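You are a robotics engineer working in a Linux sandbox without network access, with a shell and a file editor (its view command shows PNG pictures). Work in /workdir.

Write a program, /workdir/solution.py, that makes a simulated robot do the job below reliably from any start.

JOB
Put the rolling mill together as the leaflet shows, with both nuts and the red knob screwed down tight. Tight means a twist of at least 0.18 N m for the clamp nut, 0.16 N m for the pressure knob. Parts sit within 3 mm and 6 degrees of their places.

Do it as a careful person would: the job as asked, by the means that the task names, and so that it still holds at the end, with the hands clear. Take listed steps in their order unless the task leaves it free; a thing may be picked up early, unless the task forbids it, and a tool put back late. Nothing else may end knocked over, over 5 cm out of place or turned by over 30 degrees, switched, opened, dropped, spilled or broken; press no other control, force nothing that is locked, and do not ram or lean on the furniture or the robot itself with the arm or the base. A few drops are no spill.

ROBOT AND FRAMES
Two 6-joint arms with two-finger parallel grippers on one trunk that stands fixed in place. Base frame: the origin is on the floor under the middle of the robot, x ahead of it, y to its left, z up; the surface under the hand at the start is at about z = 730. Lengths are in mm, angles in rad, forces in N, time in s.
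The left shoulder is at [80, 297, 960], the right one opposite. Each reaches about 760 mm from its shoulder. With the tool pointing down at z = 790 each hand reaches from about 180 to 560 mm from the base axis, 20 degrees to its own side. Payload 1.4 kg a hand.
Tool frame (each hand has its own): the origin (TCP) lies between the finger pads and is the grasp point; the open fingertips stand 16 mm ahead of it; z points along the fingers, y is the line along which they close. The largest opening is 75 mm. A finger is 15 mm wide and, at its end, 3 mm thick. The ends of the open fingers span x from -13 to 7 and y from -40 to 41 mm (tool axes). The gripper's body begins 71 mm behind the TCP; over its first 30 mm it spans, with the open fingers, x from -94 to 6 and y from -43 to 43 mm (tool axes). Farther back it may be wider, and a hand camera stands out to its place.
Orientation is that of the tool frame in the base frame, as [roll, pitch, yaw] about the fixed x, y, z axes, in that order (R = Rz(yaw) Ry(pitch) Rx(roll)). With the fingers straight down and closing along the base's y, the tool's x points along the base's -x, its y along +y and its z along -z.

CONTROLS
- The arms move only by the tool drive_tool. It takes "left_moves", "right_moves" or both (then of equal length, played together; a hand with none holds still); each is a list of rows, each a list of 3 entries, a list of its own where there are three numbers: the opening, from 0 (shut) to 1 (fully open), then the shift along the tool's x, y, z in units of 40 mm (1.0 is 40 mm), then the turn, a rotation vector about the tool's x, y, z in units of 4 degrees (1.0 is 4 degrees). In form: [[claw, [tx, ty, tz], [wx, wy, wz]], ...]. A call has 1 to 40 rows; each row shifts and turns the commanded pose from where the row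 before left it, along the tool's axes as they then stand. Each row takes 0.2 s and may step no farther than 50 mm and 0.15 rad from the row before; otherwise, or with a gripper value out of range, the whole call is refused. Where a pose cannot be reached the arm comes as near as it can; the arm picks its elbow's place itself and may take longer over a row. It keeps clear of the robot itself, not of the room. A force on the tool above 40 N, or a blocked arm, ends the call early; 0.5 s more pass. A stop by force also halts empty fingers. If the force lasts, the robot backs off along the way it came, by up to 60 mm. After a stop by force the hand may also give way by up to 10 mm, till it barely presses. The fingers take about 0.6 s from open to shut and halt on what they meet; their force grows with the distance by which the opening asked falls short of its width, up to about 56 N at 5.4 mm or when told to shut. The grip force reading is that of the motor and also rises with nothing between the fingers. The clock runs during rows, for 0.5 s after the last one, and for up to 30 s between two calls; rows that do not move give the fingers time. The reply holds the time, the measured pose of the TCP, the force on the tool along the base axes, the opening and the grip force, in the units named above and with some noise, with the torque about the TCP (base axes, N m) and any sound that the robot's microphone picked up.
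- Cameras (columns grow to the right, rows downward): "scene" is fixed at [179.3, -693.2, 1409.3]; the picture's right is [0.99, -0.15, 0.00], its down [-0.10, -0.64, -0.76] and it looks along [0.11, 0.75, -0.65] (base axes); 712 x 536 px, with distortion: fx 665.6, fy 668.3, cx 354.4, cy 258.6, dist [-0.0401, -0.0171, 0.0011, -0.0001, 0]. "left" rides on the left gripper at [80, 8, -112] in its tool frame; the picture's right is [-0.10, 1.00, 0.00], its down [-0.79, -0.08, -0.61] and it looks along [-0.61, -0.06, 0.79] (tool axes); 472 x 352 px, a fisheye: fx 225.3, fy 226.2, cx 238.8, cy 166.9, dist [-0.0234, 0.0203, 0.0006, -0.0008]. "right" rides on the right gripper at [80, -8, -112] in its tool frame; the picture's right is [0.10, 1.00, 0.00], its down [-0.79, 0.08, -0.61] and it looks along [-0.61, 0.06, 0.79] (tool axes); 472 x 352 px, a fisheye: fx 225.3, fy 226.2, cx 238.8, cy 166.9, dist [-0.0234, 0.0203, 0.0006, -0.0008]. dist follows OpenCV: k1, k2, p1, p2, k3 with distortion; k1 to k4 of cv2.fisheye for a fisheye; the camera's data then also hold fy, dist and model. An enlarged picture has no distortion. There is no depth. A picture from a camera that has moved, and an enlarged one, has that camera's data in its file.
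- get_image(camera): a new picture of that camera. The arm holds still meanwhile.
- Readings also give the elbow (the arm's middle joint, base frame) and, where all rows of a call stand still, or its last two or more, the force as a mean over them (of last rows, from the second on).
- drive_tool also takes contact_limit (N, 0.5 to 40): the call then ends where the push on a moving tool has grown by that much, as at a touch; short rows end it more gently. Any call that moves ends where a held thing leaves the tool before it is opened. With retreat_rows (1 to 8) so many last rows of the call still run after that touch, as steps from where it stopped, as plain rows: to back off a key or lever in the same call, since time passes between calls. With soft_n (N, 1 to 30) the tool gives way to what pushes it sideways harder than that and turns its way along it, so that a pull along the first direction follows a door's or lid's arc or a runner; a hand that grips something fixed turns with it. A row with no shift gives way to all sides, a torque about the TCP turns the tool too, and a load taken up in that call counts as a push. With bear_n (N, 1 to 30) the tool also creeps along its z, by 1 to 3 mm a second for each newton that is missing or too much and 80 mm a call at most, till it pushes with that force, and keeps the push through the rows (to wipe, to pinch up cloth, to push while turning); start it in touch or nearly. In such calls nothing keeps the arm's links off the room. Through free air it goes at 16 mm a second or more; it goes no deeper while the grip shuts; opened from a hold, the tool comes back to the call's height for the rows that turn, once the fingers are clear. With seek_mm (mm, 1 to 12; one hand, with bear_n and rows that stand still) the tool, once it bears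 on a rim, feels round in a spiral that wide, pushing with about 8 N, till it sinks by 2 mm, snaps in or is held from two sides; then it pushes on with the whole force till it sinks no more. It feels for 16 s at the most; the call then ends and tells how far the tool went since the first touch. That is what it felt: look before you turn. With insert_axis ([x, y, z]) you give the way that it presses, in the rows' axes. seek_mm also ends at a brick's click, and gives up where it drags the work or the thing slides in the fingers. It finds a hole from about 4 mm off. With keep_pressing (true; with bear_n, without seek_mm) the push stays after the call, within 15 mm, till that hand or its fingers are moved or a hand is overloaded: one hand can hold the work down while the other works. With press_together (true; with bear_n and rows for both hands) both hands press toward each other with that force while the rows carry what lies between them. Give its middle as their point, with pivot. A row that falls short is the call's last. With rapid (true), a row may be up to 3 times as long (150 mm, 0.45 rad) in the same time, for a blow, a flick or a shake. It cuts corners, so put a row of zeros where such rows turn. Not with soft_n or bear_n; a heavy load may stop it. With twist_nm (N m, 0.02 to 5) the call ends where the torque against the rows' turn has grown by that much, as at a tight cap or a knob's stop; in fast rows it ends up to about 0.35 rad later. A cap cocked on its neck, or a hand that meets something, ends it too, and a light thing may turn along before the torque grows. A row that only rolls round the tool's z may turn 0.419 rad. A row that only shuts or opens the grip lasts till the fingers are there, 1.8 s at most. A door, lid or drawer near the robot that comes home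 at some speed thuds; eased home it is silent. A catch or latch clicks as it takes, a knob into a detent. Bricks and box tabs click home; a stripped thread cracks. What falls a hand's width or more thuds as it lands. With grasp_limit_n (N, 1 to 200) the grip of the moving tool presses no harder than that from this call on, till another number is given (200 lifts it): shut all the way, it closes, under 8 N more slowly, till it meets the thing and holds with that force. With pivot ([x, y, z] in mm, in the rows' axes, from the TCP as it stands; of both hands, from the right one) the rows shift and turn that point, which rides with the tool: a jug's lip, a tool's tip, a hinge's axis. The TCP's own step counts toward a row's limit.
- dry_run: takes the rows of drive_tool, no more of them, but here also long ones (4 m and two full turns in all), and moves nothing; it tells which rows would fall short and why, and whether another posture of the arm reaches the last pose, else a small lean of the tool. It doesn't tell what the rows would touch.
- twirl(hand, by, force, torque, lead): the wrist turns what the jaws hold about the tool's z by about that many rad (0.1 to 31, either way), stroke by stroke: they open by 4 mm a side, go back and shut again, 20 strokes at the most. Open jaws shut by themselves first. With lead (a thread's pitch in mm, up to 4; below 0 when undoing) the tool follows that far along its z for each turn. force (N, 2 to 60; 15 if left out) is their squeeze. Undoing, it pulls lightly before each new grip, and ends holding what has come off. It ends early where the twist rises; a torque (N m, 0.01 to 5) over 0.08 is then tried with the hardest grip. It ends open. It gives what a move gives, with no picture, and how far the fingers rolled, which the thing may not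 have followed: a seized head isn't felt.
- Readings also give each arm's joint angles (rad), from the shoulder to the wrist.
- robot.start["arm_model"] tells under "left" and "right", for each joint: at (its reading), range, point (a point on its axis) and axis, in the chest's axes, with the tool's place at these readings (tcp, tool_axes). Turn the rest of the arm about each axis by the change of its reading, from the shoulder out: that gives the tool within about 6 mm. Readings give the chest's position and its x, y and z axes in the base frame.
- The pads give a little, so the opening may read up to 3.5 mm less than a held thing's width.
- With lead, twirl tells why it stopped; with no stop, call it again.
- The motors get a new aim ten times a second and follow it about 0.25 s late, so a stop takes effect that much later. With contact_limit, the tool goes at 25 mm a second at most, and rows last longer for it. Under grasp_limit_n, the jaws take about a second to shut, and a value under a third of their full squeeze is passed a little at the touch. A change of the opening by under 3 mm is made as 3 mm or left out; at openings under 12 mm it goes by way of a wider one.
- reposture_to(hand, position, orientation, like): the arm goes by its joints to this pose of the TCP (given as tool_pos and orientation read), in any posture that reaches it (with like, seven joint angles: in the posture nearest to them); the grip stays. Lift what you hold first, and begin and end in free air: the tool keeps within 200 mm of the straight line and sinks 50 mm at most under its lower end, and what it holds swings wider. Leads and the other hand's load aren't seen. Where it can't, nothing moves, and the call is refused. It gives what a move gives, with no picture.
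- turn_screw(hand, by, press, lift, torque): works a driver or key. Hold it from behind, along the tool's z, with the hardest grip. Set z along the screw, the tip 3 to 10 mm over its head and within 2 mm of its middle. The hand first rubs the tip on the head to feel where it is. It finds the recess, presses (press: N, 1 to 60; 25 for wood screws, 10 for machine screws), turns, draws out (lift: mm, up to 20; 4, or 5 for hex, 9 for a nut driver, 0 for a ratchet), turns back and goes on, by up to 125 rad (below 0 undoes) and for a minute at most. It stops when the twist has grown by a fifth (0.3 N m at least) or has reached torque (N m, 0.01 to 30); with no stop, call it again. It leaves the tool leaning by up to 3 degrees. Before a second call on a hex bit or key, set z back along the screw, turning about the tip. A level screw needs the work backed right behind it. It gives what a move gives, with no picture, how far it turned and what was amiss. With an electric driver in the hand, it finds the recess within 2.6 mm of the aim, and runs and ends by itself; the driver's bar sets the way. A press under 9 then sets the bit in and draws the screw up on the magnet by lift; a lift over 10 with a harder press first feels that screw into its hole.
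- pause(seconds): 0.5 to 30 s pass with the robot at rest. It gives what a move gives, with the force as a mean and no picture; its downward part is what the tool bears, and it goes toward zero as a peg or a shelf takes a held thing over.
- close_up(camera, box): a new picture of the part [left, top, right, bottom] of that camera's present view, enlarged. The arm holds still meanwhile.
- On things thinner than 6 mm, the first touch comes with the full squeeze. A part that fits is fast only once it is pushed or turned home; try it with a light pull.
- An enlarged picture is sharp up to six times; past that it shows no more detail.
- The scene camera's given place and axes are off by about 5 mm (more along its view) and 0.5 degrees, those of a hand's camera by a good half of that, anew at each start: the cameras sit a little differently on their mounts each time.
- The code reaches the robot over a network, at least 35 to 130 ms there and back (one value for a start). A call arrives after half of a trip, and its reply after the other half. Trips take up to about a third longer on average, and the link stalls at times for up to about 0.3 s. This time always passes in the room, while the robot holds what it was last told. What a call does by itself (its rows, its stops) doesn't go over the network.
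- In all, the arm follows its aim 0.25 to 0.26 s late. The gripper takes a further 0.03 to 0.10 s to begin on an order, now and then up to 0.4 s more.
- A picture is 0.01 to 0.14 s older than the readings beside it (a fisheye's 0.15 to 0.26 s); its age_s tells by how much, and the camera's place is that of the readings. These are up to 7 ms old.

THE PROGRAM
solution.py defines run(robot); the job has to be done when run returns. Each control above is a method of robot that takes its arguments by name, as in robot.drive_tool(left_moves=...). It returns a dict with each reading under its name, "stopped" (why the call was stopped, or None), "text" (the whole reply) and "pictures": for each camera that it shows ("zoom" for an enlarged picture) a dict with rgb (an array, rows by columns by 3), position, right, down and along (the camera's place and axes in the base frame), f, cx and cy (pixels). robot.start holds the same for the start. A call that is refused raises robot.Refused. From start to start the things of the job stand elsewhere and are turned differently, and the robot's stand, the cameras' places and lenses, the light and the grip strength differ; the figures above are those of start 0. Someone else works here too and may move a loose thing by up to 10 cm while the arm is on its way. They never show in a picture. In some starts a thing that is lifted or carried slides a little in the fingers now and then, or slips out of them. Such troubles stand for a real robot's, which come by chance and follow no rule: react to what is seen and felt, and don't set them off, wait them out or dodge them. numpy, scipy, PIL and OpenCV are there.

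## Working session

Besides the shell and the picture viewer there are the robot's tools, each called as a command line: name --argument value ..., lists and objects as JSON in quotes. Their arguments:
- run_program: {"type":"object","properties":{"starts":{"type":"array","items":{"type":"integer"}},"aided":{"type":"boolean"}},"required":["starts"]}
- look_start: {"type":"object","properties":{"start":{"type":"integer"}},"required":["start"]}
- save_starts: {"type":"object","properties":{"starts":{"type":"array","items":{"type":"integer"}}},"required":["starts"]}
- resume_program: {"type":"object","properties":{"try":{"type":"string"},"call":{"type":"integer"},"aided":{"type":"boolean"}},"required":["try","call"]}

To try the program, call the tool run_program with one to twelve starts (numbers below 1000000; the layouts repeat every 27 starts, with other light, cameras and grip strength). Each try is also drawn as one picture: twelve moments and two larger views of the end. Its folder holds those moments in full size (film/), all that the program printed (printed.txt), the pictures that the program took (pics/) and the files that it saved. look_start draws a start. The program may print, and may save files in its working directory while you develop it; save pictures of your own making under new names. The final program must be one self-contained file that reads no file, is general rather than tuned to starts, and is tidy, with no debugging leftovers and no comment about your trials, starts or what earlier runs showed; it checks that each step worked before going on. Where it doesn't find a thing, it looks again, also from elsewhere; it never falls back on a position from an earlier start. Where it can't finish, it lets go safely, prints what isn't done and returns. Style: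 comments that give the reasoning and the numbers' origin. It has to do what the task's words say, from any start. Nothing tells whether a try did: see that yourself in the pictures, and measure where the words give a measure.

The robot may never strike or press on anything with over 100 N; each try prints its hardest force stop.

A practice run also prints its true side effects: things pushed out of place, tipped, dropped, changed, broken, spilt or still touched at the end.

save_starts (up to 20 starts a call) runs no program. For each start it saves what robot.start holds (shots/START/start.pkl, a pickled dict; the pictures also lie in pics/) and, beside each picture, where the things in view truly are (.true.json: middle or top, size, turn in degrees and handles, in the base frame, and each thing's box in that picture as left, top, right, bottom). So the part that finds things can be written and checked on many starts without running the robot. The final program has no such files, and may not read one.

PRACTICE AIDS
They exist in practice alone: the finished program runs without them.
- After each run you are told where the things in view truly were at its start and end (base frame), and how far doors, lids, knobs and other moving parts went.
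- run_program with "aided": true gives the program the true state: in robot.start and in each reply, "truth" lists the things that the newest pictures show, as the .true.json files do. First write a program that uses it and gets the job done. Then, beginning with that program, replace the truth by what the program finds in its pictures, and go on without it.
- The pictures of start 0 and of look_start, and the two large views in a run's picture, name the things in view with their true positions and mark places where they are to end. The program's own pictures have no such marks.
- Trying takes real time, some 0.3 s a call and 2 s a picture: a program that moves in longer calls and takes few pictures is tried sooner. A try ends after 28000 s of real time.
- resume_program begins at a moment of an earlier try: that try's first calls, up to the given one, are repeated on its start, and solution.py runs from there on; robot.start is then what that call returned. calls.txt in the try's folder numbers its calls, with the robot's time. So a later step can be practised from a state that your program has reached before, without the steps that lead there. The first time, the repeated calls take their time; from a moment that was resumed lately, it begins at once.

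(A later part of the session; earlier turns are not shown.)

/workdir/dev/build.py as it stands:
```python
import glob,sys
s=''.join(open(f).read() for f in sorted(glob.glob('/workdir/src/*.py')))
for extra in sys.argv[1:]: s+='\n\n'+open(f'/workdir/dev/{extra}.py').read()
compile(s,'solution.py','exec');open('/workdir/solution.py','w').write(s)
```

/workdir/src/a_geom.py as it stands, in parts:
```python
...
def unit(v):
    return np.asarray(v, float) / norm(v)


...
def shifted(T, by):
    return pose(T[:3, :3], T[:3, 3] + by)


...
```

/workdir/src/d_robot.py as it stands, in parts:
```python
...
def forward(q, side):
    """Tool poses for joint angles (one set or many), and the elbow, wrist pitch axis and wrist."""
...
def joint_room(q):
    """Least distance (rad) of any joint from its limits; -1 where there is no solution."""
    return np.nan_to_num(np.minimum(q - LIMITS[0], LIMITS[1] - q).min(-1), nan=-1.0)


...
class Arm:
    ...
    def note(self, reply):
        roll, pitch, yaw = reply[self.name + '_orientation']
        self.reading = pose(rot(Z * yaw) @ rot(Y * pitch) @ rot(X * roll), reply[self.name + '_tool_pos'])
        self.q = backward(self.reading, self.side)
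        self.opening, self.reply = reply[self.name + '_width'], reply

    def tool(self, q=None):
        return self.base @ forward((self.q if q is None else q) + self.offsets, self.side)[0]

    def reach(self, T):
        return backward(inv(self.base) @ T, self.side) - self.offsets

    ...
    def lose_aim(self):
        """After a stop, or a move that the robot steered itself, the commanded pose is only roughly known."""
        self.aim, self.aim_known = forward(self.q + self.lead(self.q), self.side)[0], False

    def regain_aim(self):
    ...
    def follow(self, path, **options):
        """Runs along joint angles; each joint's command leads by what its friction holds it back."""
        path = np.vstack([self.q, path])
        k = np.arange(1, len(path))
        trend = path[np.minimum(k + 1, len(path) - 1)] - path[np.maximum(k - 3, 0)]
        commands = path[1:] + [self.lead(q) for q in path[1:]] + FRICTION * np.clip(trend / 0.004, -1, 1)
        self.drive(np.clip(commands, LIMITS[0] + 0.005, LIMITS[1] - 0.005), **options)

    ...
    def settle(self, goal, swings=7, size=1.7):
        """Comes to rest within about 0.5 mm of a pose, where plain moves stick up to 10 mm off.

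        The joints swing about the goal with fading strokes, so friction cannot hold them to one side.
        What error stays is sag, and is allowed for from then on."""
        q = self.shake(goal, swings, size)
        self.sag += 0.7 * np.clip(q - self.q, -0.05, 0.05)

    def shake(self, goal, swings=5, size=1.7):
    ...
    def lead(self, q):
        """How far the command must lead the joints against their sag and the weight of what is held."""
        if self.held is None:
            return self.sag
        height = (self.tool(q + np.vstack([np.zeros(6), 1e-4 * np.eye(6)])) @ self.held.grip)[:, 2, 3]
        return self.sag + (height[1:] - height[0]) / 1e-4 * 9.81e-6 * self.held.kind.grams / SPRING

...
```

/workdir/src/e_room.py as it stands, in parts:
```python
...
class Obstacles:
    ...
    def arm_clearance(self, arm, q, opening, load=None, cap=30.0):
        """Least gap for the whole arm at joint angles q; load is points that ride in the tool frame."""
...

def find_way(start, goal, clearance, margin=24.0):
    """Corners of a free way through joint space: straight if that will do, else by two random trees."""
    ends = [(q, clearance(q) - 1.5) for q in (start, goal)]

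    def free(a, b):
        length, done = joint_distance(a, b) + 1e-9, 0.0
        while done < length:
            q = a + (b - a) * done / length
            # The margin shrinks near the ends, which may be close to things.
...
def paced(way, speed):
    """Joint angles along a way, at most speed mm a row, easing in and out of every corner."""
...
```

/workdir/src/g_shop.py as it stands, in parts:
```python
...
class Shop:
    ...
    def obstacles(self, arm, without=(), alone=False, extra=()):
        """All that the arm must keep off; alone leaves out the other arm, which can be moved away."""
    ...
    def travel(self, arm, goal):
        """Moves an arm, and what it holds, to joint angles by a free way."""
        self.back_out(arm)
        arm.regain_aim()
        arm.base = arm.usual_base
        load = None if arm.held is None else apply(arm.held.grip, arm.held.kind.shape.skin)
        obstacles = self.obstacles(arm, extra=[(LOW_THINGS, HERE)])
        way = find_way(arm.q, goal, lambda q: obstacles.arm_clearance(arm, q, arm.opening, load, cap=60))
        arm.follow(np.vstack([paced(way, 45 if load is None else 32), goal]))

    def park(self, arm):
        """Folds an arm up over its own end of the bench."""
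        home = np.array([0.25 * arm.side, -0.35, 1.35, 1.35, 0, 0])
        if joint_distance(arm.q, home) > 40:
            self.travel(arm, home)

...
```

```bash
cd /workdir && cat src/b_view.py src/f_find.py
```

```text
# ----------------------------------------------------------------------------------------------
# Pictures, and fitting a shape's edges to them.
# ----------------------------------------------------------------------------------------------

def camera_pose(picture):
    u, _, vt = np.linalg.svd(np.array([picture['right'], picture['down'], picture['along']]).T)
    return pose(u @ vt, picture['position'])


class View:
    """An enlarged (so undistorted) picture, where it was taken from, and what blocks its sight."""

    def __init__(self, picture, T=None):
        self.rgb = picture['rgb']
        self.T = camera_pose(picture) if T is None else T
        self.f, self.centre = picture['f'], np.array([picture['cx'], picture['cy']])
        self.size = np.array(self.rgb.shape[1::-1])
        self.blockers, self.maps = [], {}

    def move(self, by):
        self.T, self.blockers = by @ self.T, [(shape, by @ T) for shape, T in self.blockers]

    def slopes(self):
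        """Gradients of the three colours, as shares of the brightness nearby so that dark parts count too."""
        smooth = cv2.GaussianBlur(self.rgb.astype(np.float32), (0, 0), 0.9)
        level = cv2.GaussianBlur(smooth, (0, 0), 4) + 30
        return [cv2.Sobel(smooth, cv2.CV_32F, *d, scale=0.125) / level for d in ((1, 0), (0, 1))]

    def crests(self):
        """Weight and direction of edges, thinned to one pixel so that a strong one does not count as several."""
        gx, gy = self.slopes
        xx, yy, xy = (cv2.blur((a * b).mean(2), (3, 3)) for a, b in ((gx, gx), (gy, gy), (gx, gy)))
        strength = np.sqrt(np.hypot(xx - yy, 2 * xy))
        angle = np.arctan2(2 * xy, xx - yy) / 2
        u, v = np.meshgrid(*(np.arange(n, dtype=np.float32) for n in self.size))
        c, s = np.cos(angle), np.sin(angle)
        beside = np.maximum(*(cv2.remap(strength, u + k * c, v + k * s, cv2.INTER_LINEAR) for k in (-1, 1)))
        return edge_weight(strength) * (beside <= strength), angle

    def project(self, points):
        x = (points - self.T[:3, 3]) @ self.T[:3, :3]
        return self.f * x[..., :2] / np.maximum(x[..., 2:], 1e-3) + self.centre

    def ray(self, pixel):
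        d = (np.asarray(pixel, float) - self.centre) / self.f
        return np.concatenate([d, np.ones(d.shape[:-1] + (1,))], -1) @ self.T[:3, :3].T

    def on_level(self, pixel, z):
        d = self.ray(pixel)
        return self.T[:3, 3] + d * (z - self.T[2, 3]) / d[..., 2:]

    def scale(self, point):
        """Pixels per mm at a point."""
        return self.f / max((point - self.T[:3, 3]) @ self.T[:3, 2], 1.0)

    def shows(self, points, border=3, blockers=None):
        pixel = self.project(points)
        ok = ((pixel > border) & (pixel < self.size - 1 - border)).all(1)
        for shape, T in self.blockers if blockers is None else blockers:
            back = inv(T)
            if ok.any():
                ok[ok] = ~shape.hides(apply(back, self.T[:3, 3]), apply(back, points[ok]))
        return ok

    def edges(self, shape, T, limit=400):
        """The shape's edge samples in sight: index, outline flag, pixel, unit normal, length in pixels."""
        index, outline = shape.seen_edges(apply(inv(T), self.T[:3, 3]), limit)
        points = apply(T, shape.point[index])
        pixel = self.project(points)
        way = self.project(points + 0.1 * shape.along[index] @ T[:3, :3].T) - pixel
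        stretch = norm(way, axis=1) + 1e-9
        ok = self.shows(points) & (stretch > 0.02 * self.scale(T[:3, 3]))
        normal = np.c_[-way[:, 1], way[:, 0]] / stretch[:, None]
        return index[ok], outline[ok], pixel[ok], normal[ok], (10 * stretch * shape.length[index])[ok]

    def profile(self, pixel, normal, offsets):
        """Strength of edges that run square to each normal, at the given offsets along it."""
        at = (pixel[:, None] + normal[:, None] * offsets[None, :, None]).astype(np.float32)
        gx, gy = (cv2.remap(g, at[..., 0], at[..., 1], cv2.INTER_LINEAR) for g in self.slopes)
        nx, ny = normal[:, 0, None, None], normal[:, 1, None, None]
        across, along = ((gx * nx + gy * ny) ** 2).mean(2), ((gy * nx - gx * ny) ** 2).mean(2)
        return np.sqrt(np.maximum(across - 3 * along, 0))

    def peaks(self, pixel, normal, reach, count=4):
        """Offsets and weights of the strongest edges within reach of each sample."""
        step = 0.7 if reach < 8 else 1.0
        offsets = np.arange(-math.ceil(reach / step) - 1, math.ceil(reach / step) + 2) * step
        g = self.profile(pixel, normal, offsets)
        left, mid, right = g[:, :-2], g[:, 1:-1], g[:, 2:]
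        height = np.where((mid > left) & (mid >= right), mid, 0)
        place = offsets[1:-1] + step * np.clip(0.5 * (left - right) / np.minimum(left - 2 * mid + right, -1e-9), -1, 1)
        best = np.argsort(-height, axis=1)[:, :count]
        return np.take_along_axis(place, best, 1), edge_weight(np.take_along_axis(height, best, 1))


def edge_weight(slope):
    """0 for grain (slopes under about 0.005 a pixel), 1 for a clear edge."""
    return slope ** 2 / (slope ** 2 + 0.012 ** 2)


def stiffness(mm, degrees, axes=np.eye(3)):
    """Inverse covariance of a pose (shift, then turn) that is known this well along these axes."""
    both = np.kron(np.eye(2), axes)
    return both @ np.diag(1 / np.r_[np.ones(3) * mm, np.ones(3) * np.radians(degrees)] ** 2) @ both.T


def offset(T, reference):
    return np.r_[T[:3, 3] - reference[:3, 3], rotvec(T[:3, :3] @ reference[:3, :3].T)]


def nudged(T, step):
    return pose(rot(step[3:]) @ T[:3, :3], T[:3, 3] + step[:3])


def edge_terms(view, local, T, pixel, normal):
    """How far the samples lie along their normals from where they were, and that offset's Jacobian."""
    arm = local @ T[:3, :3].T
    x = (arm + T[:3, 3] - view.T[:3, 3]) @ view.T[:3, :3]
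    flat = x[:, :2] / x[:, 2:]
    moved = ((view.f * flat + view.centre - pixel) * normal).sum(1)
    pull = (view.f / x[:, 2:] * np.c_[normal, -(normal * flat).sum(1)]) @ view.T[:3, :3].T
    return moved, np.c_[pull, np.cross(arm, pull)]


def fit(shape, T, views, prior, reaches=(2.0, 1.0, 0.5), expected=None, limit=400):
    """Pose at which the shape's edges lie on the pictures' edges, and its inverse covariance.

    Each round looks for edges within a reach (mm) of the projected ones and solves with weights that
    fade with distance.  The prior ties the pose to the expected one where the pictures say little."""
    expected = T if expected is None else expected
    information = prior
    for reach in reaches:
        found = []
        for view in views:
            index, _, pixel, normal, length = view.edges(shape, T, limit)
            if len(index) > 4:
                pixels = max(2.5, reach * view.scale(T[:3, 3]))
                # Neighbouring samples share their errors, so about 12 pixels of edge count as one measure.
                found.append((view, shape.point[index], pixel, normal, np.minimum(length / 12, 1), pixels,
                              *view.peaks(pixel, normal, pixels)))
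        for width in (0.7, 0.5, 0.35, 0.25):
            information, pull = prior.copy(), -prior @ offset(T, expected)
            for view, local, pixel, normal, share, pixels, place, weight in found:
                moved, J = edge_terms(view, local, T, pixel, normal)
                miss = place - moved[:, None]
                sigma = max(0.8, width * pixels)
                like = weight * np.exp(-0.5 * (miss / sigma) ** 2)
                pick = like.argmax(1)[:, None]
                w = share * np.take_along_axis(like, pick, 1)[:, 0] / sigma ** 2
                information = information + (J.T * w) @ J
                pull += (J.T * w) @ np.take_along_axis(miss, pick, 1)[:, 0]
            T = nudged(T, np.linalg.solve(information, pull))
    return T, information


def edge_match(shape, T, view, slack=0.25):
    """Share of the shape's edge length in sight that has an edge within slack (mm), and that length in mm."""
    index, outline, pixel, normal, length = view.edges(shape, T)
    if len(index) < 5:
        return 0.0, 0.0
    scale = view.scale(T[:3, 3])
    sigma = max(0.9, slack * scale)
    place, weight = view.peaks(pixel, normal, 2 * sigma)
    like = (weight * np.exp(-0.5 * (place / sigma) ** 2)).max(1)
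    return np.average(like, weights=length * np.where(outline, 1, 0.6)), length.sum() / scale


def slide_into_place(shape, T, view, reach, rolls=(0,), count=1):
    """The best poses that differ from T by a turn of the camera: up to reach mm across the picture."""
    scale = view.scale(T[:3, 3])
    cell = max(2, round(reach * scale / 25))
    n = math.ceil(reach * scale / cell)
    maps = direction_maps(view, cell)
    eye, results = view.T[:3, 3], []
    for roll in rolls:
        rolled = turned(T, rot(unit(T[:3, 3] - eye) * math.radians(roll)), eye)
        _, outline, pixel, normal, length = view.edges(shape, rolled, 250)
        if len(pixel) > 4:
            score = sweep(maps, pixel / cell, normal, length * np.where(outline, 1, 0.6), n)
            tops = np.argwhere(score == cv2.dilate(score, np.ones((3, 3))))
            results += [(score[i, j], rolled, np.array([j - n, i - n]) * cell) for i, j in tops]
    results.sort(key=lambda r: -r[0])
    middle = view.project(T[:3, 3])
    return [turned(R, swing(view.ray(middle), view.ray(middle + d)), eye) for _, R, d in results[:count]]


DIRECTIONS = 12


def direction_maps(view, cell):
    """For each of 12 edge directions, how surely such an edge is near; one value per cell of pixels."""
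    if cell in view.maps:
        return view.maps[cell]
    weight, angle = view.crests
    shrink = np.array([[1 / cell, 0, 0], [0, 1 / cell, 0]])
    size = tuple(int(n / cell) + 1 for n in view.size)
    spread = np.ones((2 * round(cell / 2) + 1,) * 2)
    maps = []
    for k in range(DIRECTIONS):
        fits = weight * np.square(np.square(np.maximum(np.cos(2 * (angle - k * math.pi / DIRECTIONS)), 0)))
        small = cv2.warpAffine(cv2.dilate(fits.astype(np.float32), spread), shrink, size)
        maps.append(np.maximum(small, 0.6 * cv2.dilate(small, np.ones((3, 3)))))
    return view.maps.setdefault(cell, np.array(maps))


def sweep(maps, cells, normal, weight, n):
    """Mean of the direction maps under a set of edge samples, for all shifts of up to n cells."""
    k = np.round(np.arctan2(normal[:, 1], normal[:, 0]) * DIRECTIONS / np.pi).astype(int) % DIRECTIONS
    u, v = np.round(cells).astype(int).T
    padded = np.pad(maps, ((0, 0), (n + 1, n + 1), (n + 1, n + 1)))
    windows = np.lib.stride_tricks.sliding_window_view(padded, (2 * n + 1, 2 * n + 1), (1, 2))
    return np.tensordot((weight / weight.sum()).astype(np.float32), windows[k, v + 1, u + 1], 1)


# ----------------------------------------------------------------------------------------------
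# Finding parts: edges that nothing known accounts for mark the places worth trying, every way of
# lying is tried there, and the poses that account for the most edge length win.
# ----------------------------------------------------------------------------------------------

FRAME = frame_shape()
HERE = np.eye(4)
FIXTURES = Shape(MAT.pieces + FRAME.pieces, MAT.lines + FRAME.lines, step=4)
# The share of a wrongly placed outline that finds some edge all the same.
CHANCE = 0.35
# A guess gains 1 for each mm of edge that it explains, and this for each square mm of its colour.
AREA_WORTH = 0.1
Guess = collections.namedtuple('Guess', 'kind T match gain')


def ground_level(point):
    return 0.0 if (point[:2] > MAT.low[:2]).all() and (point[:2] < MAT.high[:2]).all() else TABLE_Z


def register(view):
    """Corrects a view's pose, good to about 3 mm as it comes, by the mat and the frame where it shows them."""
    if edge_match(FIXTURES, HERE, view)[1] > 300:
        T = slide_into_place(FIXTURES, HERE, view, 7, rolls=(-1, 0, 1))[0]
        T = fit(FIXTURES, T, [view], stiffness(3, 0.5), (3, 1.5), expected=HERE, limit=800)[0]
        if edge_match(FIXTURES, T, view)[0] > 0.4:
            view.move(inv(T))


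def silhouette(view, pieces, T=HERE, grow=0):
    mask = np.zeros(view.size[::-1], np.uint8)
    for piece in pieces:
        points = apply(T, piece)
        points = points[(points - view.T[:3, 3]) @ view.T[:3, 2] > 5]
        if len(points):
            cv2.fillConvexPoly(mask, cv2.convexHull((8 * view.project(points)).round().astype(np.int32)), 1, shift=3)
    return grown(mask, grow)


def grown(mask, pixels):
    disc = cv2.getStructuringElement(cv2.MORPH_ELLIPSE, (2 * round(abs(pixels)) + 1,) * 2)
    return (cv2.dilate if pixels > 0 else cv2.erode)(mask.astype(np.uint8), disc) > 0


def weigh_pixels(view, known):
    """Maps, one for each colour of part, from 1 (such a part is here) to -1 (none is), 0 where it cannot be told.

    Bare ground is a wide smooth stretch with the tint of the table or the mat.  Tints are logs of
    red over green and green over blue; the limits come from pictures of the parts and the ground."""
    x, y, _ = np.moveaxis(view.on_level(np.stack(np.meshgrid(*map(np.arange, view.size)), -1), TABLE_Z), -1, 0)
    scale = view.scale(view.on_level(view.size / 2, 0))
    usable = (x > TABLE.low[0] + 8) & (x < 400) & (y > TABLE.low[1] + 8) & (y < TABLE.high[1] - 40)
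    for shape, T in view.blockers + known:
        usable &= ~silhouette(view, shape.pieces, T, 2 + scale)
    red, green, blue = np.moveaxis(np.log(cv2.GaussianBlur(view.rgb.astype(np.float32), (0, 0), 1.2) + 8), -1, 0)
    on_mat, frame = silhouette(view, MAT.pieces[:1]), silhouette(view, FRAME.pieces, grow=2 * scale)
    tones = np.array([red - green, green - blue, green])
    as_table = tones - on_mat * np.float32([0.16, 0.05, -0.6])[:, None, None]
    plain = usable & ~frame & (abs(as_table[0] - 0.1) < 0.15) & (abs(as_table[1] - 0.17) < 0.15)
    usual = np.median(as_table[:, plain], 1) if plain.sum() > 2000 else np.array([0.1, 0.17, 5.1])
    warm, yellow, bright = tones - usual[:, None, None]
    tinted = dict(red=warm > 0.5, yellow=(yellow > 0.28) & (warm <= 0.5), green=(warm < -0.17) & (yellow > warm + 0.08))
    cloth = grown((yellow < -0.3) & (warm < -0.1), 1.5 * scale)
    unlike = as_table - usual[:, None, None]
    odd = (np.hypot(unlike[0], 0.7 * unlike[1]) > 0.11) & (on_mat | (red < math.log(250)))
    smooth = (np.sqrt(cv2.blur(sum(g * g for g in view.slopes).mean(2), (3, 3))) < 0.016) & ~odd
    _, labels, stats, _ = cv2.connectedComponentsWithStats(smooth.astype(np.uint8), connectivity=4)
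    ground = grown(smooth & (stats[labels, cv2.CC_STAT_AREA] > (42 * scale) ** 2), 2) & ~odd
    ground |= cloth | frame & tinted['green']
    # Shadows, steel that mirrors the ground, and whatever is seen at the nests or the mat's rim are doubtful.
    rim = grown(on_mat, 3 * scale) & ~grown(on_mat, -3 * scale)
    nests = silhouette(view, MAT.pieces[1:] + [MAT.lines[0][0]], grow=2 * scale)
    tinted['yellow'] &= ~nests | (yellow > 0.45)
    grey = np.where(nests | rim | frame, 0.1, np.where(odd & (unlike[0] < 0), 1, 0.4))
    # Brass shines white in places, and most of the knob is steel.
    shares = dict(grey=1, dark=np.where(bright < -0.68, 1.4, 0.6), red=1, yellow=0.3, green=0)
    view.evidence = dict(usable=usable, head=tinted['red'] & usable)
    for colour, share in shares.items():
        chance = grey * share
        for other, mask in tinted.items():
            chance = np.where(mask, 1 if other == colour else -0.3 if other == 'yellow' else -1, chance)
        view.evidence[colour] = np.where(ground, -1, chance) * usable
    view.evidence = {name: image.astype(np.float32) for name, image in view.evidence.items()}


def look_up(view, image, points):
    pixel = view.project(points).astype(np.float32)
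    return cv2.remap(image, pixel, None, cv2.INTER_NEAREST)


def likely_places(views, colour):
    """Places on the table, at least 15 mm apart, where the views show something of a colour."""
    grid = np.stack(np.meshgrid(np.arange(-200, 400, 4.0), np.arange(-540, 560, 4.0), [10], indexing='ij'), -1)[:, :, 0]
    total = count = 0
    for view in views:
        shown = view.evidence['head' if colour == 'red' else colour]
        blurred = cv2.GaussianBlur(np.maximum(shown, 0), (0, 0), 5 * view.scale(view.on_level(view.size / 2, 0)))
        total, count = total + look_up(view, blurred, grid), count + look_up(view, view.evidence['usable'], grid)
    density, places = total / np.maximum(count, 1), []
    while density.max() > (0.24 if colour == 'grey' else 0.35):
        places.append(grid[np.unravel_index(density.argmax(), density.shape)])
        density[norm(grid - places[-1], axis=2) < 15] = 0
    return places


def best_lies(kind, place, view, reach, lies=None, count=3):
    """Tries every way of lying within reach (mm) of a place: the best poses, each with its gain."""
    eye, scale = view.T[:3, 3], view.scale(place)
    cell = max(2, round(1.6 * scale))
    n = math.ceil(reach * scale / cell)
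    pad = n + math.ceil(2 * kind.shape.radius * scale / cell) + 2
    corner = np.round(view.project(place) / cell).astype(int) - pad
    areas = view.evidence[kind.colour][::cell, ::cell]
    whole = np.concatenate([direction_maps(view, cell)[:, :len(areas), :areas.shape[1]] - CHANCE - 0.1, areas[None]])
    maps = np.zeros((len(whole), 2 * pad + 1, 2 * pad + 1), np.float32)
    (u0, v0), (u1, v1) = np.maximum(corner, 0), np.minimum(corner + 2 * pad + 1, areas.shape[::-1])
    maps[:, v0 - corner[1]:v1 - corner[1], u0 - corner[0]:u1 - corner[0]] = whole[:, v0:v1, u0:u1]
    windows = np.lib.stride_tricks.sliding_window_view(maps, (2 * n + 1, 2 * n + 1), (1, 2))
    results = []
    for lie in kind.lies if lies is None else lies:
        T = shifted(lie, [*(place - lie[:3, :3] @ kind.shape.middle)[:2], ground_level(place)])
        points, length, area = kind.shape.sketch(unit(eye - T[:3, 3]) @ T[:3, :3])
        pixel, ahead, inner = np.split(view.project(apply(T, points)), 3)
        way = ahead - pixel
        k = np.round(np.arctan2(way[:, 0], -way[:, 1]) * DIRECTIONS / np.pi).astype(int) % DIRECTIONS
        u, v = np.clip(np.round(np.array([pixel, inner]) / cell).astype(int) - corner - n, 0, 2 * (pad - n)).T
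        gain = length * windows[k, v[:, 0], u[:, 0]].mean(0) + area * AREA_WORTH * windows[-1, v[:, 1], u[:, 1]].mean(0)
        i, j = np.unravel_index(gain.argmax(), gain.shape)
        results.append((gain[i, j], T, (np.array([j, i]) - n) * cell))
    best = []
    for gain, T, step in sorted(results, key=lambda r: -r[0])[:count]:
        centre = apply(T, kind.shape.middle)
        best.append((gain, shifted(T, view.on_level(view.project(centre) + step, centre[2]) - centre)))
    return best


def coverage(view, shape, T):
    """Share of a shape that a view shows."""
    return view.shows(apply(T, shape.skin[::len(shape.skin) // 30])).mean()


def judge(kind, T, views):
    """How well a pose explains views that may each be a few mm off."""
    rows = []
    for view in views:
        own = (slide_into_place(kind.shape, T, view, 4) or [T])[0]
        own = fit(kind.shape, own, [view], stiffness(2, 1), (1.5, 1), limit=120)[0]
        match, length = edge_match(kind.shape, own, view, 0.6)
        area = view.evidence[kind.colour][silhouette(view, kind.shape.pieces, own)].sum() / view.scale(T[:3, 3]) ** 2
        rows.append((match, length + 1e-6, (match - CHANCE) * length + area * AREA_WORTH, coverage(view, kind.shape, own)))
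    match, length, gain, shown = np.array(rows).T
    return Guess(kind, T, np.average(match, weights=length), gain.sum() / np.maximum(shown, 0.5).sum())


def search(views, kinds, known, wanted=lambda place: True):
    """Poses of loose parts of these kinds (each listed as often as it may occur) among known things."""
    for view in views:
        weigh_pixels(view, known)
    places = {colour: list(filter(wanted, likely_places(views, colour))) for colour in {kind.colour for kind in kinds}}
    guesses = []
    for kind in dict.fromkeys(kinds):
        reach, tried, rough, taken = 10 + 0.4 * kind.shape.radius, [], [], []
        for place in places[kind.colour]:
            if all(norm(place - other) > 0.8 * reach for other in tried):
                tried.append(place)
                ring = lathe([(kind.shape.radius, 10)], at=place, sides=12)
                ranked = sorted(views, key=lambda v: norm(v.project(place) - v.size / 2) / 2000 - v.shows(ring).mean())
                for view in ranked[:2]:
                    if view.shows(place[None])[0]:
                        rough += [(*found, view) for found in best_lies(kind, place, view, reach)]
        for gain, T, source in sorted(rough, key=lambda r: -r[0]):
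            if len(taken) == min(8, 2 * len(views)) + 6 * kinds.count(kind) or gain < -20:
                break
            if all(max(np.divide(kind.gap(T, other), (6, 25))) > 1 for other in taken):
                taken.append(T)
                shares = np.array([coverage(view, kind.shape, T) for view in views])
                good = [views[k] for k in np.argsort(-shares)[:3] if shares[k] >= 0.6 * shares.max()]
                T = fit(kind.shape, T, [source], stiffness([8, 8, 3], 12), (3, 2, 1.2), limit=120)[0]
                both = fit(kind.shape, T, good, stiffness(8, 15), (4, 3, 2), limit=120)[0]
                guesses.append(max((judge(kind, U, good) for U in (T, both)), key=lambda guess: guess.gain))
    found = []
    for guess in sorted(guesses, key=lambda guess: -guess.gain):
        spare = kinds.count(guess.kind) > sum(other.kind is guess.kind for other in found)
        if spare and guess.match > 0.4 and guess.gain > 25 and all(overlap(guess, other) < 0.45 for other in found):
            found.append(guess)
    search.guesses = guesses
    return found


def merge(kind, T, views):
    """Fits each view by itself and averages them, allowing 1.2 mm and 0.4 degrees for the view's own pose."""
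    for reaches in ((3, 2, 1), (1.5, 0.7)):
        total, pull = 0, 0
        for view in views:
            own = (slide_into_place(kind.shape, T, view, 5) or [T])[0]
            own, information = fit(kind.shape, own, [view], stiffness(6, 10), reaches, limit=250)
            information = np.linalg.inv(np.linalg.inv(information) + np.linalg.inv(stiffness(1.2, 0.4)))
            total, pull = total + information, pull + information @ offset(own, T)
        T = nudged(T, np.linalg.solve(total, pull))
    return T


def refine(guess, views):
    """A part may lean on the mat's rim or on a nest: tries leaning poses near a guess, and keeps the best."""
    kind, centre = guess.kind, apply(guess.T, guess.kind.shape.middle)
    leans = [rot_z(way) @ rot_x(lean) @ rot_z(turn - way) @ guess.T[:3, :3]
             for lean in (12, 25) for way in range(0, 360, 45) for turn in (-8, 0, 8)]
    tries = [T for view in views for _, T in best_lies(kind, centre, view, 9, [kind.resting(R) for R in leans], 2)]
    return max((judge(kind, merge(kind, T, views), views) for T in [guess.T] + tries), key=lambda guess: guess.gain)


def overlap(a, b):
    """How much of the smaller of two parts the other covers from above.  Unlike colours are not mixed up."""
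    if {a.kind.colour, b.kind.colour} == {'yellow', 'green'}:
        return 0.0
    outlines = [cv2.convexHull(apply(p.T, p.kind.shape.hull)[:, :2].astype(np.float32)) for p in (a, b)]
    return cv2.intersectConvexConvex(*outlines)[0] / min(map(cv2.contourArea, outlines))


def follow_up(view, shape, T, prior, reach, tries=()):
    """Fits a shape that is within reach (mm) of where it is expected: its pose, match and edge length in sight."""
    starts = [T, *tries] + [U for start in (T, *tries) for U in slide_into_place(shape, start, view, reach, count=2)]
    fits = [fit(shape, U, [view], prior, (2.5, 1.5, 0.8), expected=T, limit=150)[0] for U in starts]
    best = max(fits, key=lambda U: edge_match(shape, U, view, 0.4)[0] - 0.004 * offset(U, T) @ prior @ offset(U, T))
    best = fit(shape, best, [view], prior, (0.8, 0.5), expected=T, limit=600)[0]
    return best, *edge_match(shape, best, view, 0.4)


def find_leaflet(views):
    """The card stands behind the mat: bare table just outside its foot and sides, none just inside."""
    up = np.array([0.5, 0, 0.866])
    inside = np.array([6 * up + y * Y for y in np.linspace(-200, 200, 30)]
                      + [h * up + s * 205 * Y for h in range(10, 80, 10) for s in BOTH])
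    outside = np.where(abs(inside[:, 1:2]) > 202, inside * [0, 1.07, 0] - 5 * X, inside * Y - 7 * X)
    feet = np.array([(x, y, TABLE_Z) for x in range(170, 350, 4) for y in range(-120, 120, 4)])
    for view in views:
        weigh_pixels(view, [])
    best = (-np.inf, None)
    for yaw in range(-24, 25, 2):
        score = 0
        for view in views:
            bare = np.where(view.evidence['green'] == -1, 1, -view.evidence['usable']).astype(np.float32)
            for sign, points in ((-1, inside), (1, outside)):
                score = score + sign * look_up(view, bare, feet[:, None] + points @ rot_z(yaw).T).sum(1)
        best = max(best, (score.max(), pose(rot_z(yaw), feet[score.argmax()])), key=lambda b: b[0])
    return fit(LEAFLET, best[1], views, stiffness([4, 4, 0.1], [0.01, 0.01, 1]), (4, 2))[0]
```

```bash
cd /workdir && echo '{"last":3}' > dev/cfg.json && python dev/build.py hook_dev && wc -l solution.py
```

```text
1992 solution.py
```

run_program --starts '[17,21]' --aided true

```text
start 17: the program ran to its end; ended at 440 s after 188 calls; force stops 0; side effects: none; picture: runs/016_start17/film.png
truly, at the start (base frame, mm): short bearing block middle [399.0, 383.0, 748.0], turned 19.0 degrees; short bearing block middle [541.0, -15.0, 748.0], turned 6.0 degrees; tall bearing block middle [631.0, 323.0, 747.0], turned 147.0 degrees; tall bearing block middle [457.0, 231.0, 756.0], turned -133.0 degrees; plain roller middle [262.0, 360.0, 756.0], turned 110.0 degrees; dimpled roller middle [380.0, 262.0, 756.0], turned 92.0 degrees; pressure yoke middle [267.0, -237.0, 748.0], turned -138.0 degrees; bridge plate middle [366.0, -163.0, 752.0], turned -90.0 degrees; steel gear middle [252.0, -52.0, 756.0], turned 48.0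 degrees; steel gear middle [571.0, 71.0, 747.0], turned 173.0 degrees; gear guard middle [387.0, -154.0, 771.0], turned -160.0 degrees; hand wheel middle [627.0, 431.0, 740.0], turned -50.0 degrees; feed rest middle [554.0, 297.0, 770.0], turned -4.0 degrees; clamp nut middle [575.0, -196.0, 737.0], turned 67.0 degrees; clamp nut middle [306.0, -134.0, 746.0], turned -173.0 degrees; pressure knob middle [568.0, -101.0, 746.0], turned -112.0 degrees
truly, at the end (base frame, mm): short bearing block middle [401.0, 129.0, 788.0], turned 90.0 degrees; short bearing block middle [401.0, 40.0, 788.0], turned 90.0 degrees; tall bearing block middle [631.0, 323.0, 747.0], turned 147.0 degrees; tall bearing block middle [457.0, 231.0, 756.0], turned -133.0 degrees; plain roller middle [262.0, 360.0, 756.0], turned 110.0 degrees; dimpled roller middle [380.0, 262.0, 756.0], turned 92.0 degrees; pressure yoke middle [267.0, -237.0, 748.0], turned -138.0 degrees; bridge plate middle [366.0, -163.0, 752.0], turned -90.0 degrees; steel gear middle [252.0, -52.0, 756.0], turned 48.0 degrees; steel gear middle [571.0, 71.0, 747.0], turned 173.0 degrees; gear guard middle [387.0, -154.0, 771.0], turned -153.0 degrees; hand wheel middle [627.0, 431.0, 740.0], turned -50.0 degrees; feed rest middle [554.0, 297.0, 770.0], turned -4.0 degrees; clamp nut middle [575.0, -196.0, 737.0], turned 67.0 degrees; clamp nut middle [306.0, -134.0, 746.0], turned -173.0 degrees; pressure knob middle [568.0, -101.0, 746.0], turned -112.0 degrees
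the left arm was stopped: stopped in row 7 (left hand): the held thing left the tool; the commanded pose is now the measured one
no camera can get a sight of the place
no camera can get a sight of the place
no camera can get a sight of the place
no camera can get a sight of the place
no camera can get a sight of the place
no camera can get a sight of the place
no camera can get a sight of the place
no camera can get a sight of the place
no camera can get a sight of the place
no camera can get a sight of the place
FAILED 2

start 21: the program ran to its end; ended at 311 s after 134 calls; force stops 0; side effects: none; picture: runs/016_start21/film.png
truly, at the start (base frame, mm): short bearing block middle [435.0, 378.0, 748.0], turned 98.0 degrees; short bearing block middle [392.0, -77.0, 748.0], turned -2.0 degrees; tall bearing block middle [526.0, 121.0, 756.0], turned -121.0 degrees; tall bearing block middle [466.0, 293.0, 756.0], turned -9.0 degrees; plain roller middle [552.0, 465.0, 747.0], turned -11.0 degrees; dimpled roller middle [316.0, 216.0, 756.0], turned 22.0 degrees; pressure yoke middle [289.0, -163.0, 752.0], turned -90.0 degrees; bridge plate middle [366.0, -163.0, 752.0], turned -90.0 degrees; steel gear middle [230.0, -124.0, 747.0], turned 1.0 degrees; steel gear middle [577.0, -51.0, 747.0], turned -63.0 degrees; gear guard middle [444.0, -38.0, 789.0], turned -84.0 degrees; hand wheel middle [269.0, 385.0, 749.0], turned 6.0 degrees; feed rest middle [255.0, 103.0, 770.0], turned -88.0 degrees; clamp nut middle [615.0, -277.0, 737.0], turned 50.0 degrees; clamp nut middle [287.0, -295.0, 737.0], turned 68.0 degrees; pressure knob middle [496.0, -142.0, 752.0], turned 46.0 degrees
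truly, at the end (base frame, mm): short bearing block middle [435.0, 378.0, 748.0], turned 98.0 degrees; short bearing block middle [401.0, 40.0, 788.0], turned -90.0 degrees; tall bearing block middle [526.0, 121.0, 756.0], turned -121.0 degrees; tall bearing block middle [466.0, 293.0, 756.0], turned -9.0 degrees; plain roller middle [552.0, 465.0, 747.0], turned -11.0 degrees; dimpled roller middle [316.0, 216.0, 756.0], turned 22.0 degrees; pressure yoke middle [289.0, -163.0, 752.0], turned -90.0 degrees; bridge plate middle [366.0, -163.0, 752.0], turned -90.0 degrees; steel gear middle [230.0, -124.0, 747.0], turned 1.0 degrees; steel gear middle [577.0, -51.0, 747.0], turned -63.0 degrees; gear guard middle [444.0, -38.0, 789.0], turned -84.0 degrees; hand wheel middle [269.0, 385.0, 749.0], turned 5.0 degrees; feed rest middle [255.0, 103.0, 770.0], turned -88.0 degrees; clamp nut middle [615.0, -277.0, 737.0], turned 50.0 degrees; clamp nut middle [287.0, -295.0, 737.0], turned 68.0 degrees; pressure knob middle [496.0, -142.0, 752.0], turned 46.0 degrees
no camera can get a sight of the place
no camera can get a sight of the place
no camera can get a sight of the place
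no camera can get a sight of the place
no camera can get a sight of the place
no camera can get a sight of the place
no camera can get a sight of the place
no camera can get a sight of the place
no camera can get a sight of the place
no camera can get a sight of the place
FAILED 1
```

```bash
cd /workdir && cat runs/016_start17/log.txt | cut -c1-230; echo; cat runs/016_start21/log.txt | cut -c1-230
```

```text
c86 survey 16 missing [] 84 160
c86 STEP 0 short bearing block 160
c90 inspect #1
c90 inspect #2
c90 found [140. -99.  10.] 41.58 [('short bearing block', array([139., -98.,   9.]), array([ 0., -0.,  1.]))] 181
c90 route 5.56 l tilt30 x[-0.1  0.9 -0.5] w24+22 s0 @[137. -84.  22.] > l tilt30 x[-0.9  0.  -0.5] w24+16 s6 @[-14. -44.  62.]
c93 watch #3 0.88 334.58 [ 1.8 -3.9  2.3  0.1 -0.  -1. ]
c96 watch #4 0.91 333.48 [ 0.2  0.6 -0.1 -0.3  0.3 -0. ]
c96 hover 3.59 0.70
c98 watch #5 0.91 333.51 [-0.3 -0.  -0.   0.   0.1 -0.1]
c98 hover 0.93 0.16
c100 watch #6 0.90 329.83 [-0.6 -1.5 -0.3 -0.3  0.  -0.1]
c100 at grip [-2.8  2.7 -3.   0.4  0.6  0.1]
c101 width 23.90 24.10
c104 feel #7 0.92 301.73 [ 0.1 -0.3 -0.4 -0.5  0.3 -0.7]
c104 route 3.33 hand > l tilt30 x[-0.9  0.  -0.5] w24+16 s6 @[-17. -43.  60.]
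c106 feel #8 0.94 298.31 [-1.   0.2  0.2 -0.2 -0.1 -0.3]
c109 feel #9 0.94 299.52 [ 0.5  0.3 -0.2  0.1  0.1  0.2]
c110 bearing #10 0.70 1502.21 [ 0.1 -1.3  0.5 -0.2  0.1 -0.1]
c110 lined up [-4.1  3.1 -6.6  0.9  1.1 -0.2] [-0.2 -3.1 -1.9 -4.6  2.2  0.2]
c112 feel #11 0.94 300.49 [-0.1 -0.2  0.3 -0.   0.   0. ]
c113 bearing #12 0.71 1480.49 [-0.  -0.6  0.  -0.1 -0.  -0. ]
c113 lined up [-1.9  1.5 -2.8  0.5  0.4 -0. ] [ 0.9 -4.7 -5.  -7.1  1.5 -0.6]
c115 feel #13 0.93 299.39 [ 0.2  0.4 -0.1  0.1 -0.  -0. ]
c116 bearing #14 0.75 1453.50 [-0.1  0.4 -0.3 -0.   0.  -0. ]
c116 lined up [ 1.1 -1.3  0.1 -0.1  0.  -0. ] [ 0.7 -8.7  0.3 -8.   3.   0.3]
c118 feel #15 0.94 300.59 [-0.1 -0.3 -0.2 -0.1  0.  -0.1]
c119 bearing #16 0.73 1471.08 [ 0.3  0.4  0.1 -0.1  0.1  0. ]
c119 lined up [-1.  -0.2 -1.1  0.2  0.   0.1] [ 0.5 -8.9 -2.5 -6.3  2.9 -0.3]
c121 feel #17 0.93 300.59 [-0.4  0.1  0.3  0.1  0.   0. ]
c122 bearing #18 0.72 1460.70 [ 0.6  0.6 -0.  -0.   0.   0.1]
c122 lined up [-0.2 -0.2 -0.3 -0.   0.  -0.1] [-0.3 -8.5 -3.9 -5.4  3.  -1.1]
c123 advance 13.00 [ 0.4 -0.6  2.5 -0.3 -0.3 -0.1]
c124 advance 35.00 [ 0.7 -0.3  3.1 -0.1 -0.3 -0.1]
c125 shaken [ 0.5 -0.7  1.1 -0.1 -0.3 -0.1]
c126 advance 57.00 [ 0.6 -0.2  1.3 -0.1 -0.3 -0. ]
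c127 advance 82.69 [ 0.4 -0.9  2.  -0.3 -0.4 -0.1]
c131 bearing #19 0.68 1674.17 [-2.6 -0.1  0.5  0.3  0.1 -0.1]
c132 verify #20 0.88 110.07 [-1.  -0.4  0.4 -0.1 -0.  -0.2]
c132 STEP 1 short bearing block 296
c136 inspect #21
c136 inspect #22
c136 found [ -4. 300.  11.] 41.58 [('short bearing block', array([ -1., 302.,  11.]), array([ 0., -0.,  1.]))] 304
c136 route 4.37 l tilt1 x[-0.3  0.9  0. ] w24+22 s0 @[ -3. 305.  23.] > l tilt0 x[-1.  0. -0.] w24+16 s6 @[-3. 44. 62.]
c138 watch #23 0.92 421.87 [ 1.2 -0.2 -0.9 -0.3  0.1 -0.2]
c141 watch #24 0.90 426.14 [-1.3 -0.7 -0.  -0.2  0.3  0.1]
c141 hover 4.26 1.07
c143 watch #25 0.91 426.51 [ 0.1  0.3  0.3 -0.1 -0.1  0. ]
c143 hover 1.39 0.25
c145 watch #26 0.94 382.79 [ 0.5 -0.1 -0.4 -0.1  0.4 -0.2]
c145 at grip [-2.1 -0.4  0.2  0.2 -0.3  0.2]
c146 width 23.60 24.10
c148 REPLY drive_tool clock: 358.5; left_tool_pos: [396.7, 389.0, 808.0]; left_orientation: [3.128, 0.003, 1.969]; left_force: [0.0, 0.8, 0.4]; left_ft_torque: [0.0, -0.01, -0.01]; left_width: 0.0; left_grip_force: 41.1; left_join
c149 REPLY reposture_to clock: 359.4; left_tool_pos: [396.6, 388.9, 807.9]; left_orientation: [3.129, 0.003, 1.969]; left_force: [-1.5, -0.2, -1.1]; left_ft_torque: [0.02, -0.03, 0.02]; left_width: 0.0; left_grip_force: 41.3; left
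c153 inspect #27
c153 inspect #28
c153 found [ -1. 304.  10.] 41.58 [('short bearing block', array([ -1., 306.,  10.]), array([ 0., -0.,  1.]))] 333
c153 route 4.50 l tilt1 x[-0.3  0.9  0. ] w24+22 s0 @[ -2. 309.  22.] > l tilt0 x[-1.  0. -0.] w24+16 s6 @[-3. 44. 62.]
c155 watch #29 0.92 422.64 [ 0.5 -0.6 -0.5 -0.5  0.4 -1.3]
c158 watch #30 0.92 380.10 [-0.9  1.6  0.3  0.5  0.4  0.8]
c158 hover 1.15 0.91
c160 watch #31 0.95 382.75 [-0.3 -0.3 -0.3 -0.2 -0.1  0.1]
c160 at grip [-1.3  0.2 -1.8  0.4  0.1 -0.4]
c161 width 24.00 24.10
c164 feel #32 0.94 356.88 [-0.1 -0.3 -0.9 -0.3  1.  -0.5]
c164 route 4.04 hand > l tilt1 x[-1.  0. -0.] w24+16 s12 @[-5. 44. 59.]
c166 feel #33 0.94 376.22 [-0.4  0.3  0.2  0.  -0.4 -0.2]
c169 feel #34 0.92 375.48 [-0.1 -0.1 -0.5  0.1 -0.   0.3]
c170 bearing #35 0.68 1361.66 [-1.5  0.4  0.9  0.1  0.2 -0.2]
c170 lined up [ 0.4  0.  -2.   0.  -0.2 -0.2] [-0.8 -1.8 -7.   0.6 -0.4 -1.1]
c172 feel #36 0.92 375.60 [ 0.1  0.1  0.6 -0.1  0.1 -0.1]
c173 bearing #37 0.70 1346.16 [ 0.1 -0.2 -0.2 -0.  -0.  -0. ]
c173 lined up [ 1.4 -0.8 -0.3 -0.1 -0.1  0. ] [-0.2 -2.7 -4.7  3.4 -0.1 -0.1]
c175 feel #38 0.92 375.56 [ 0.1  0.1 -0.   0.1 -0.1  0.1]
c176 bearing #39 0.68 1341.26 [ 0.1  0.4  0.   0.  -0.   0. ]
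c176 lined up [-1.5  0.4 -1.7 -0.   0.3 -0.1] [-0.4 -4.5 -7.3  3.   0.4 -0.1]
c178 feel #40 0.92 375.53 [-0.3  0.1 -0.2  0.  -0.   0.1]
c179 bearing #41 0.68 1356.43 [-0.4 -0.5  0.   0.   0.1 -0.1]
c179 lined up [ 0.7 -0.2 -0.1 -0.  -0.2 -0. ] [ 0.9 -5.4 -6.4  3.8 -0.2 -1.3]
c180 advance 13.00 [ 0.8  0.1  2.5 -0.1 -0.3 -0. ]
c181 advance 35.00 [ 0.   0.6  1.5 -0.1 -0.2 -0. ]
c182 advance 57.00 [ 0.4  0.1  1.  -0.1 -0.2 -0. ]
c183 advance 76.87 [ 0.7  0.2  1.4 -0.2 -0.4 -0. ]
c187 bearing #42 0.68 1524.49 [-0.7  1.4  1.4  0.   0.2  0.1]
c188 verify #43 0.79 117.11 [ 0.4  0.3 -1.3 -0.6 -0.9  0.3]
c188 STEP 2 plain roller 426

c86 survey 16 missing [] 83 153
c86 STEP 0 short bearing block 153
c90 inspect #1
c90 inspect #2
c90 found [ -13. -162.   11.] 41.58 [('short bearing block', array([  -9., -163.,    9.]), array([-0.,  0.,  1.]))] 174
c90 route 6.18 r tilt45 x[-0.  -0.7 -0.7] w24+22 s0 @[  -9. -168.   18.] > r tilt45 x[-0.7  0.  -0.7] w24+16 s6 @[ -4. -44.  58.]
c92 watch #3 0.94 259.74 [-1.3  0.  -0.5 -0.5 -1.2  1.2]
c95 watch #4 0.95 255.83 [-0.9  0.7 -0.2  0.1  0.9 -0.6]
c95 hover 2.60 0.75
c97 watch #5 0.93 255.15 [ 0.8 -1.2 -0.1 -0.1 -0.  -0.2]
c97 hover 2.86 0.43
c99 watch #6 0.93 256.82 [ 0.3 -1.2  0.2  0.   0.1 -0.1]
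c99 hover 1.69 0.17
c101 watch #7 0.94 236.90 [-1.1  2.4 -0.6  0.2 -0.1  0.2]
c101 at grip [ 1.4 -2.2  3.5 -0.1 -0.1 -0.2]
c102 width 23.90 24.10
c105 feel #8 0.90 314.52 [-1.3  0.9  0.1  0.4 -1.2  0.7]
c105 route 3.03 hand > r tilt44 x[-0.7 -0.  -0.7] w24+16 s6 @[ -7. -45.  61.]
c108 feel #9 0.92 314.52 [-0.3 -0.9  0.2 -0.3 -0.2 -0.4]
c111 feel #10 0.92 313.47 [ 0.5  0.2 -0.   0.1  0.   0.1]
c112 bearing #11 0.71 1319.34 [-0.4  0.1 -0.8 -0.  -0.2  0. ]
c112 lined up [-0.5 -1.7 -1.6 -0.3  0.8 -0. ] [ 1.3 -4.7 -3.9 -5.1 -2.5  1.1]
c114 feel #12 0.91 313.45 [-0.1 -0.2  0.2  0.1  0.1  0. ]
c115 bearing #13 0.70 1287.98 [ 0.7 -0.7  0.1  0.   0.  -0.1]
c115 lined up [-1.3 -0.3 -2.8 -0.3  0.4  0.1] [ 1.6 -6.8 -6.3 -4.9 -3.8  1.5]
c117 feel #14 0.92 312.36 [-0.2  0.2 -0.6  0.  -0.1  0. ]
c118 bearing #15 0.71 1261.57 [-0.1  0.2  0.1 -0.   0.   0. ]
c118 lined up [ 0.2  1.4  2.8  0.2 -0.3  0.1] [ 1.2 -6.  -1.6 -7.5 -5.   0.7]
c120 feel #16 0.91 312.40 [-0.2 -0.   0.   0.  -0.   0. ]
c121 bearing #17 0.69 1296.39 [ 0.7 -0.5  0.2 -0.  -0.  -0.1]
c121 lined up [-1.6 -0.1 -0.2 -0.1  0.   0.3] [ 0.5 -2.8 -6.7 -5.3 -5.6 -1.7]
c123 feel #18 0.92 313.19 [ 0.2 -0.2  0.5 -0.2  0.1 -0.1]
c124 bearing #19 0.70 1276.89 [-0.1  0.  -0.3  0.   0.  -0. ]
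c124 lined up [0.  0.7 0.8 0.2 0.  0.3] [-0.3 -2.  -6.2 -4.8 -5.8 -1.3]
c125 advance 13.00 [-0.6 -0.8  1.7  0.2 -0.2 -0.1]
c126 advance 35.00 [-0.9 -0.3 -0.1 -0.2  0.2 -0.1]
c127 advance 57.00 [-0.7 -0.9  0.5 -0.4  0.2 -0.2]
c128 advance 79.00 [-0.5 -0.8 -0.4 -0.4  0.2 -0.2]
c129 advance 83.77 [-1.  -0.7 -0.4 -0.4  0.2 -0.1]
c133 bearing #20 0.67 1497.98 [-3.7  0.3  2.1  0.1 -0.1  0.2]
c134 verify #21 0.84 129.16 [-1.  -0.7 -1.2 -0.3  0.5 -0.3]
c134 STEP 1 short bearing block 287
```

View /workdir/runs/016_start17/film.png

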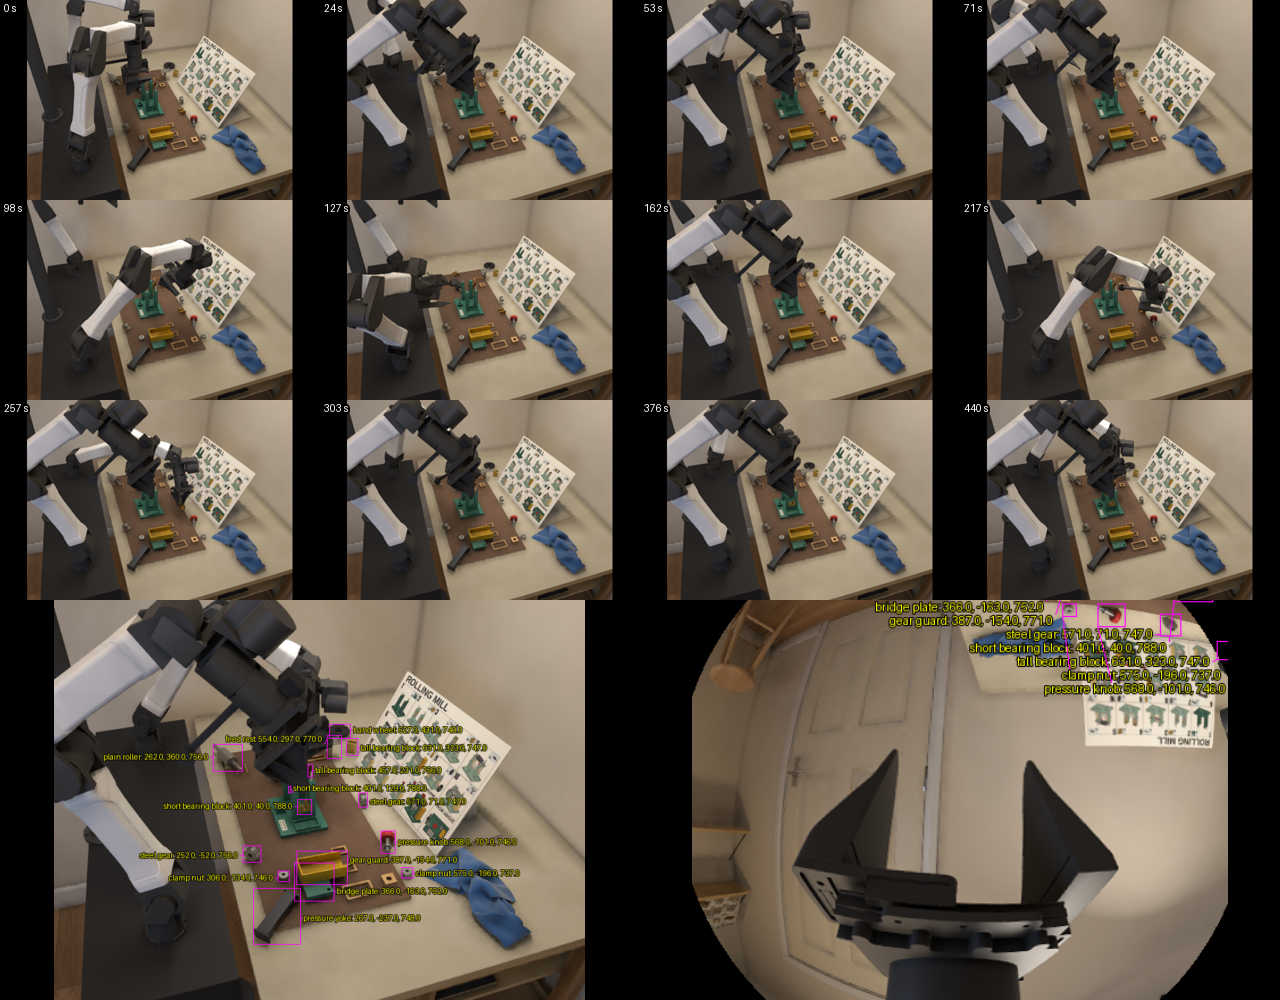

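```bash
cd /workdir && python - <<'E'
import re
p='src/g_shop.py';s=open(p).read()
old=s[s.index("        way = find_way(arm.q, goal, lambda q"):s.index("    def park(self, arm):")]
new='''
        def clearance(q):
            return obstacles.arm_clearance(arm, q, arm.opening, load, cap=60)

        out, back = runway(arm, arm.q, clearance), runway(arm, goal, clearance)[::-1]
        way = find_way(out[-1], back[0], clearance)
        arm.follow(np.vstack([*out[1:], paced(way, 45 if load is None else 32), *back[1:], goal]))

'''
s=s.replace(old,new);open(p,'w').write(s)
p='src/e_room.py';s=open(p).read()
s=s.replace('''def find_way(start, goal, clearance, margin=24.0):''','''def runway(arm, q, clearance, margin=24.0):
    """Joint angles along a straight run that leads from a cramped pose out into the open."""
    T, room = arm.tool(q), clearance(q)
    best = (room, [q])
    for way in (Z, -T[:3, 2], unit(1.01 * Z - T[:3, 2]), *(unit(Z + side) for side in (X, -X, Y, -Y))):
        path = [q]
        while best[0] < margin and len(path) < 16:
            path = path + [arm.reach(shifted(T, 8 * len(path) * way))]
            now = clearance(path[-1]) if joint_room(path[-1]) > 0.02 else -np.inf
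            if now < min(room - 1, 8):
                break
            if now > best[0] + 1:
                best = (now, path)
    return best[1]


def find_way(start, goal, clearance, margin=24.0):''');open(p,'w').write(s)
p='src/d_robot.py';s=open(p).read()
s=s.replace('''        self.aim, self.aim_known = forward(self.q + self.lead(self.q), self.side)[0], False
''','''        self.aim_known = 'now the measured one' in self.reply['text']
        self.aim = self.reading if self.aim_known else forward(self.q + self.lead(self.q), self.side)[0]
''')
s=s.replace('''        self.sag += 0.7 * np.clip(q - self.q, -0.05, 0.05)
''','''        note('SAG', self.name, self.held and self.held.kind.name, (q * 1000).round().tolist(), ((self.lead(q) + q - self.q) * 1000).round(1).tolist())
        self.sag += 0.7 * np.clip(q - self.q, -0.05, 0.05)
''');open(p,'w').write(s)
E
echo '{"last":13}' > dev/cfg.json && python dev/build.py hook_dev
```

```text
(no output)
```

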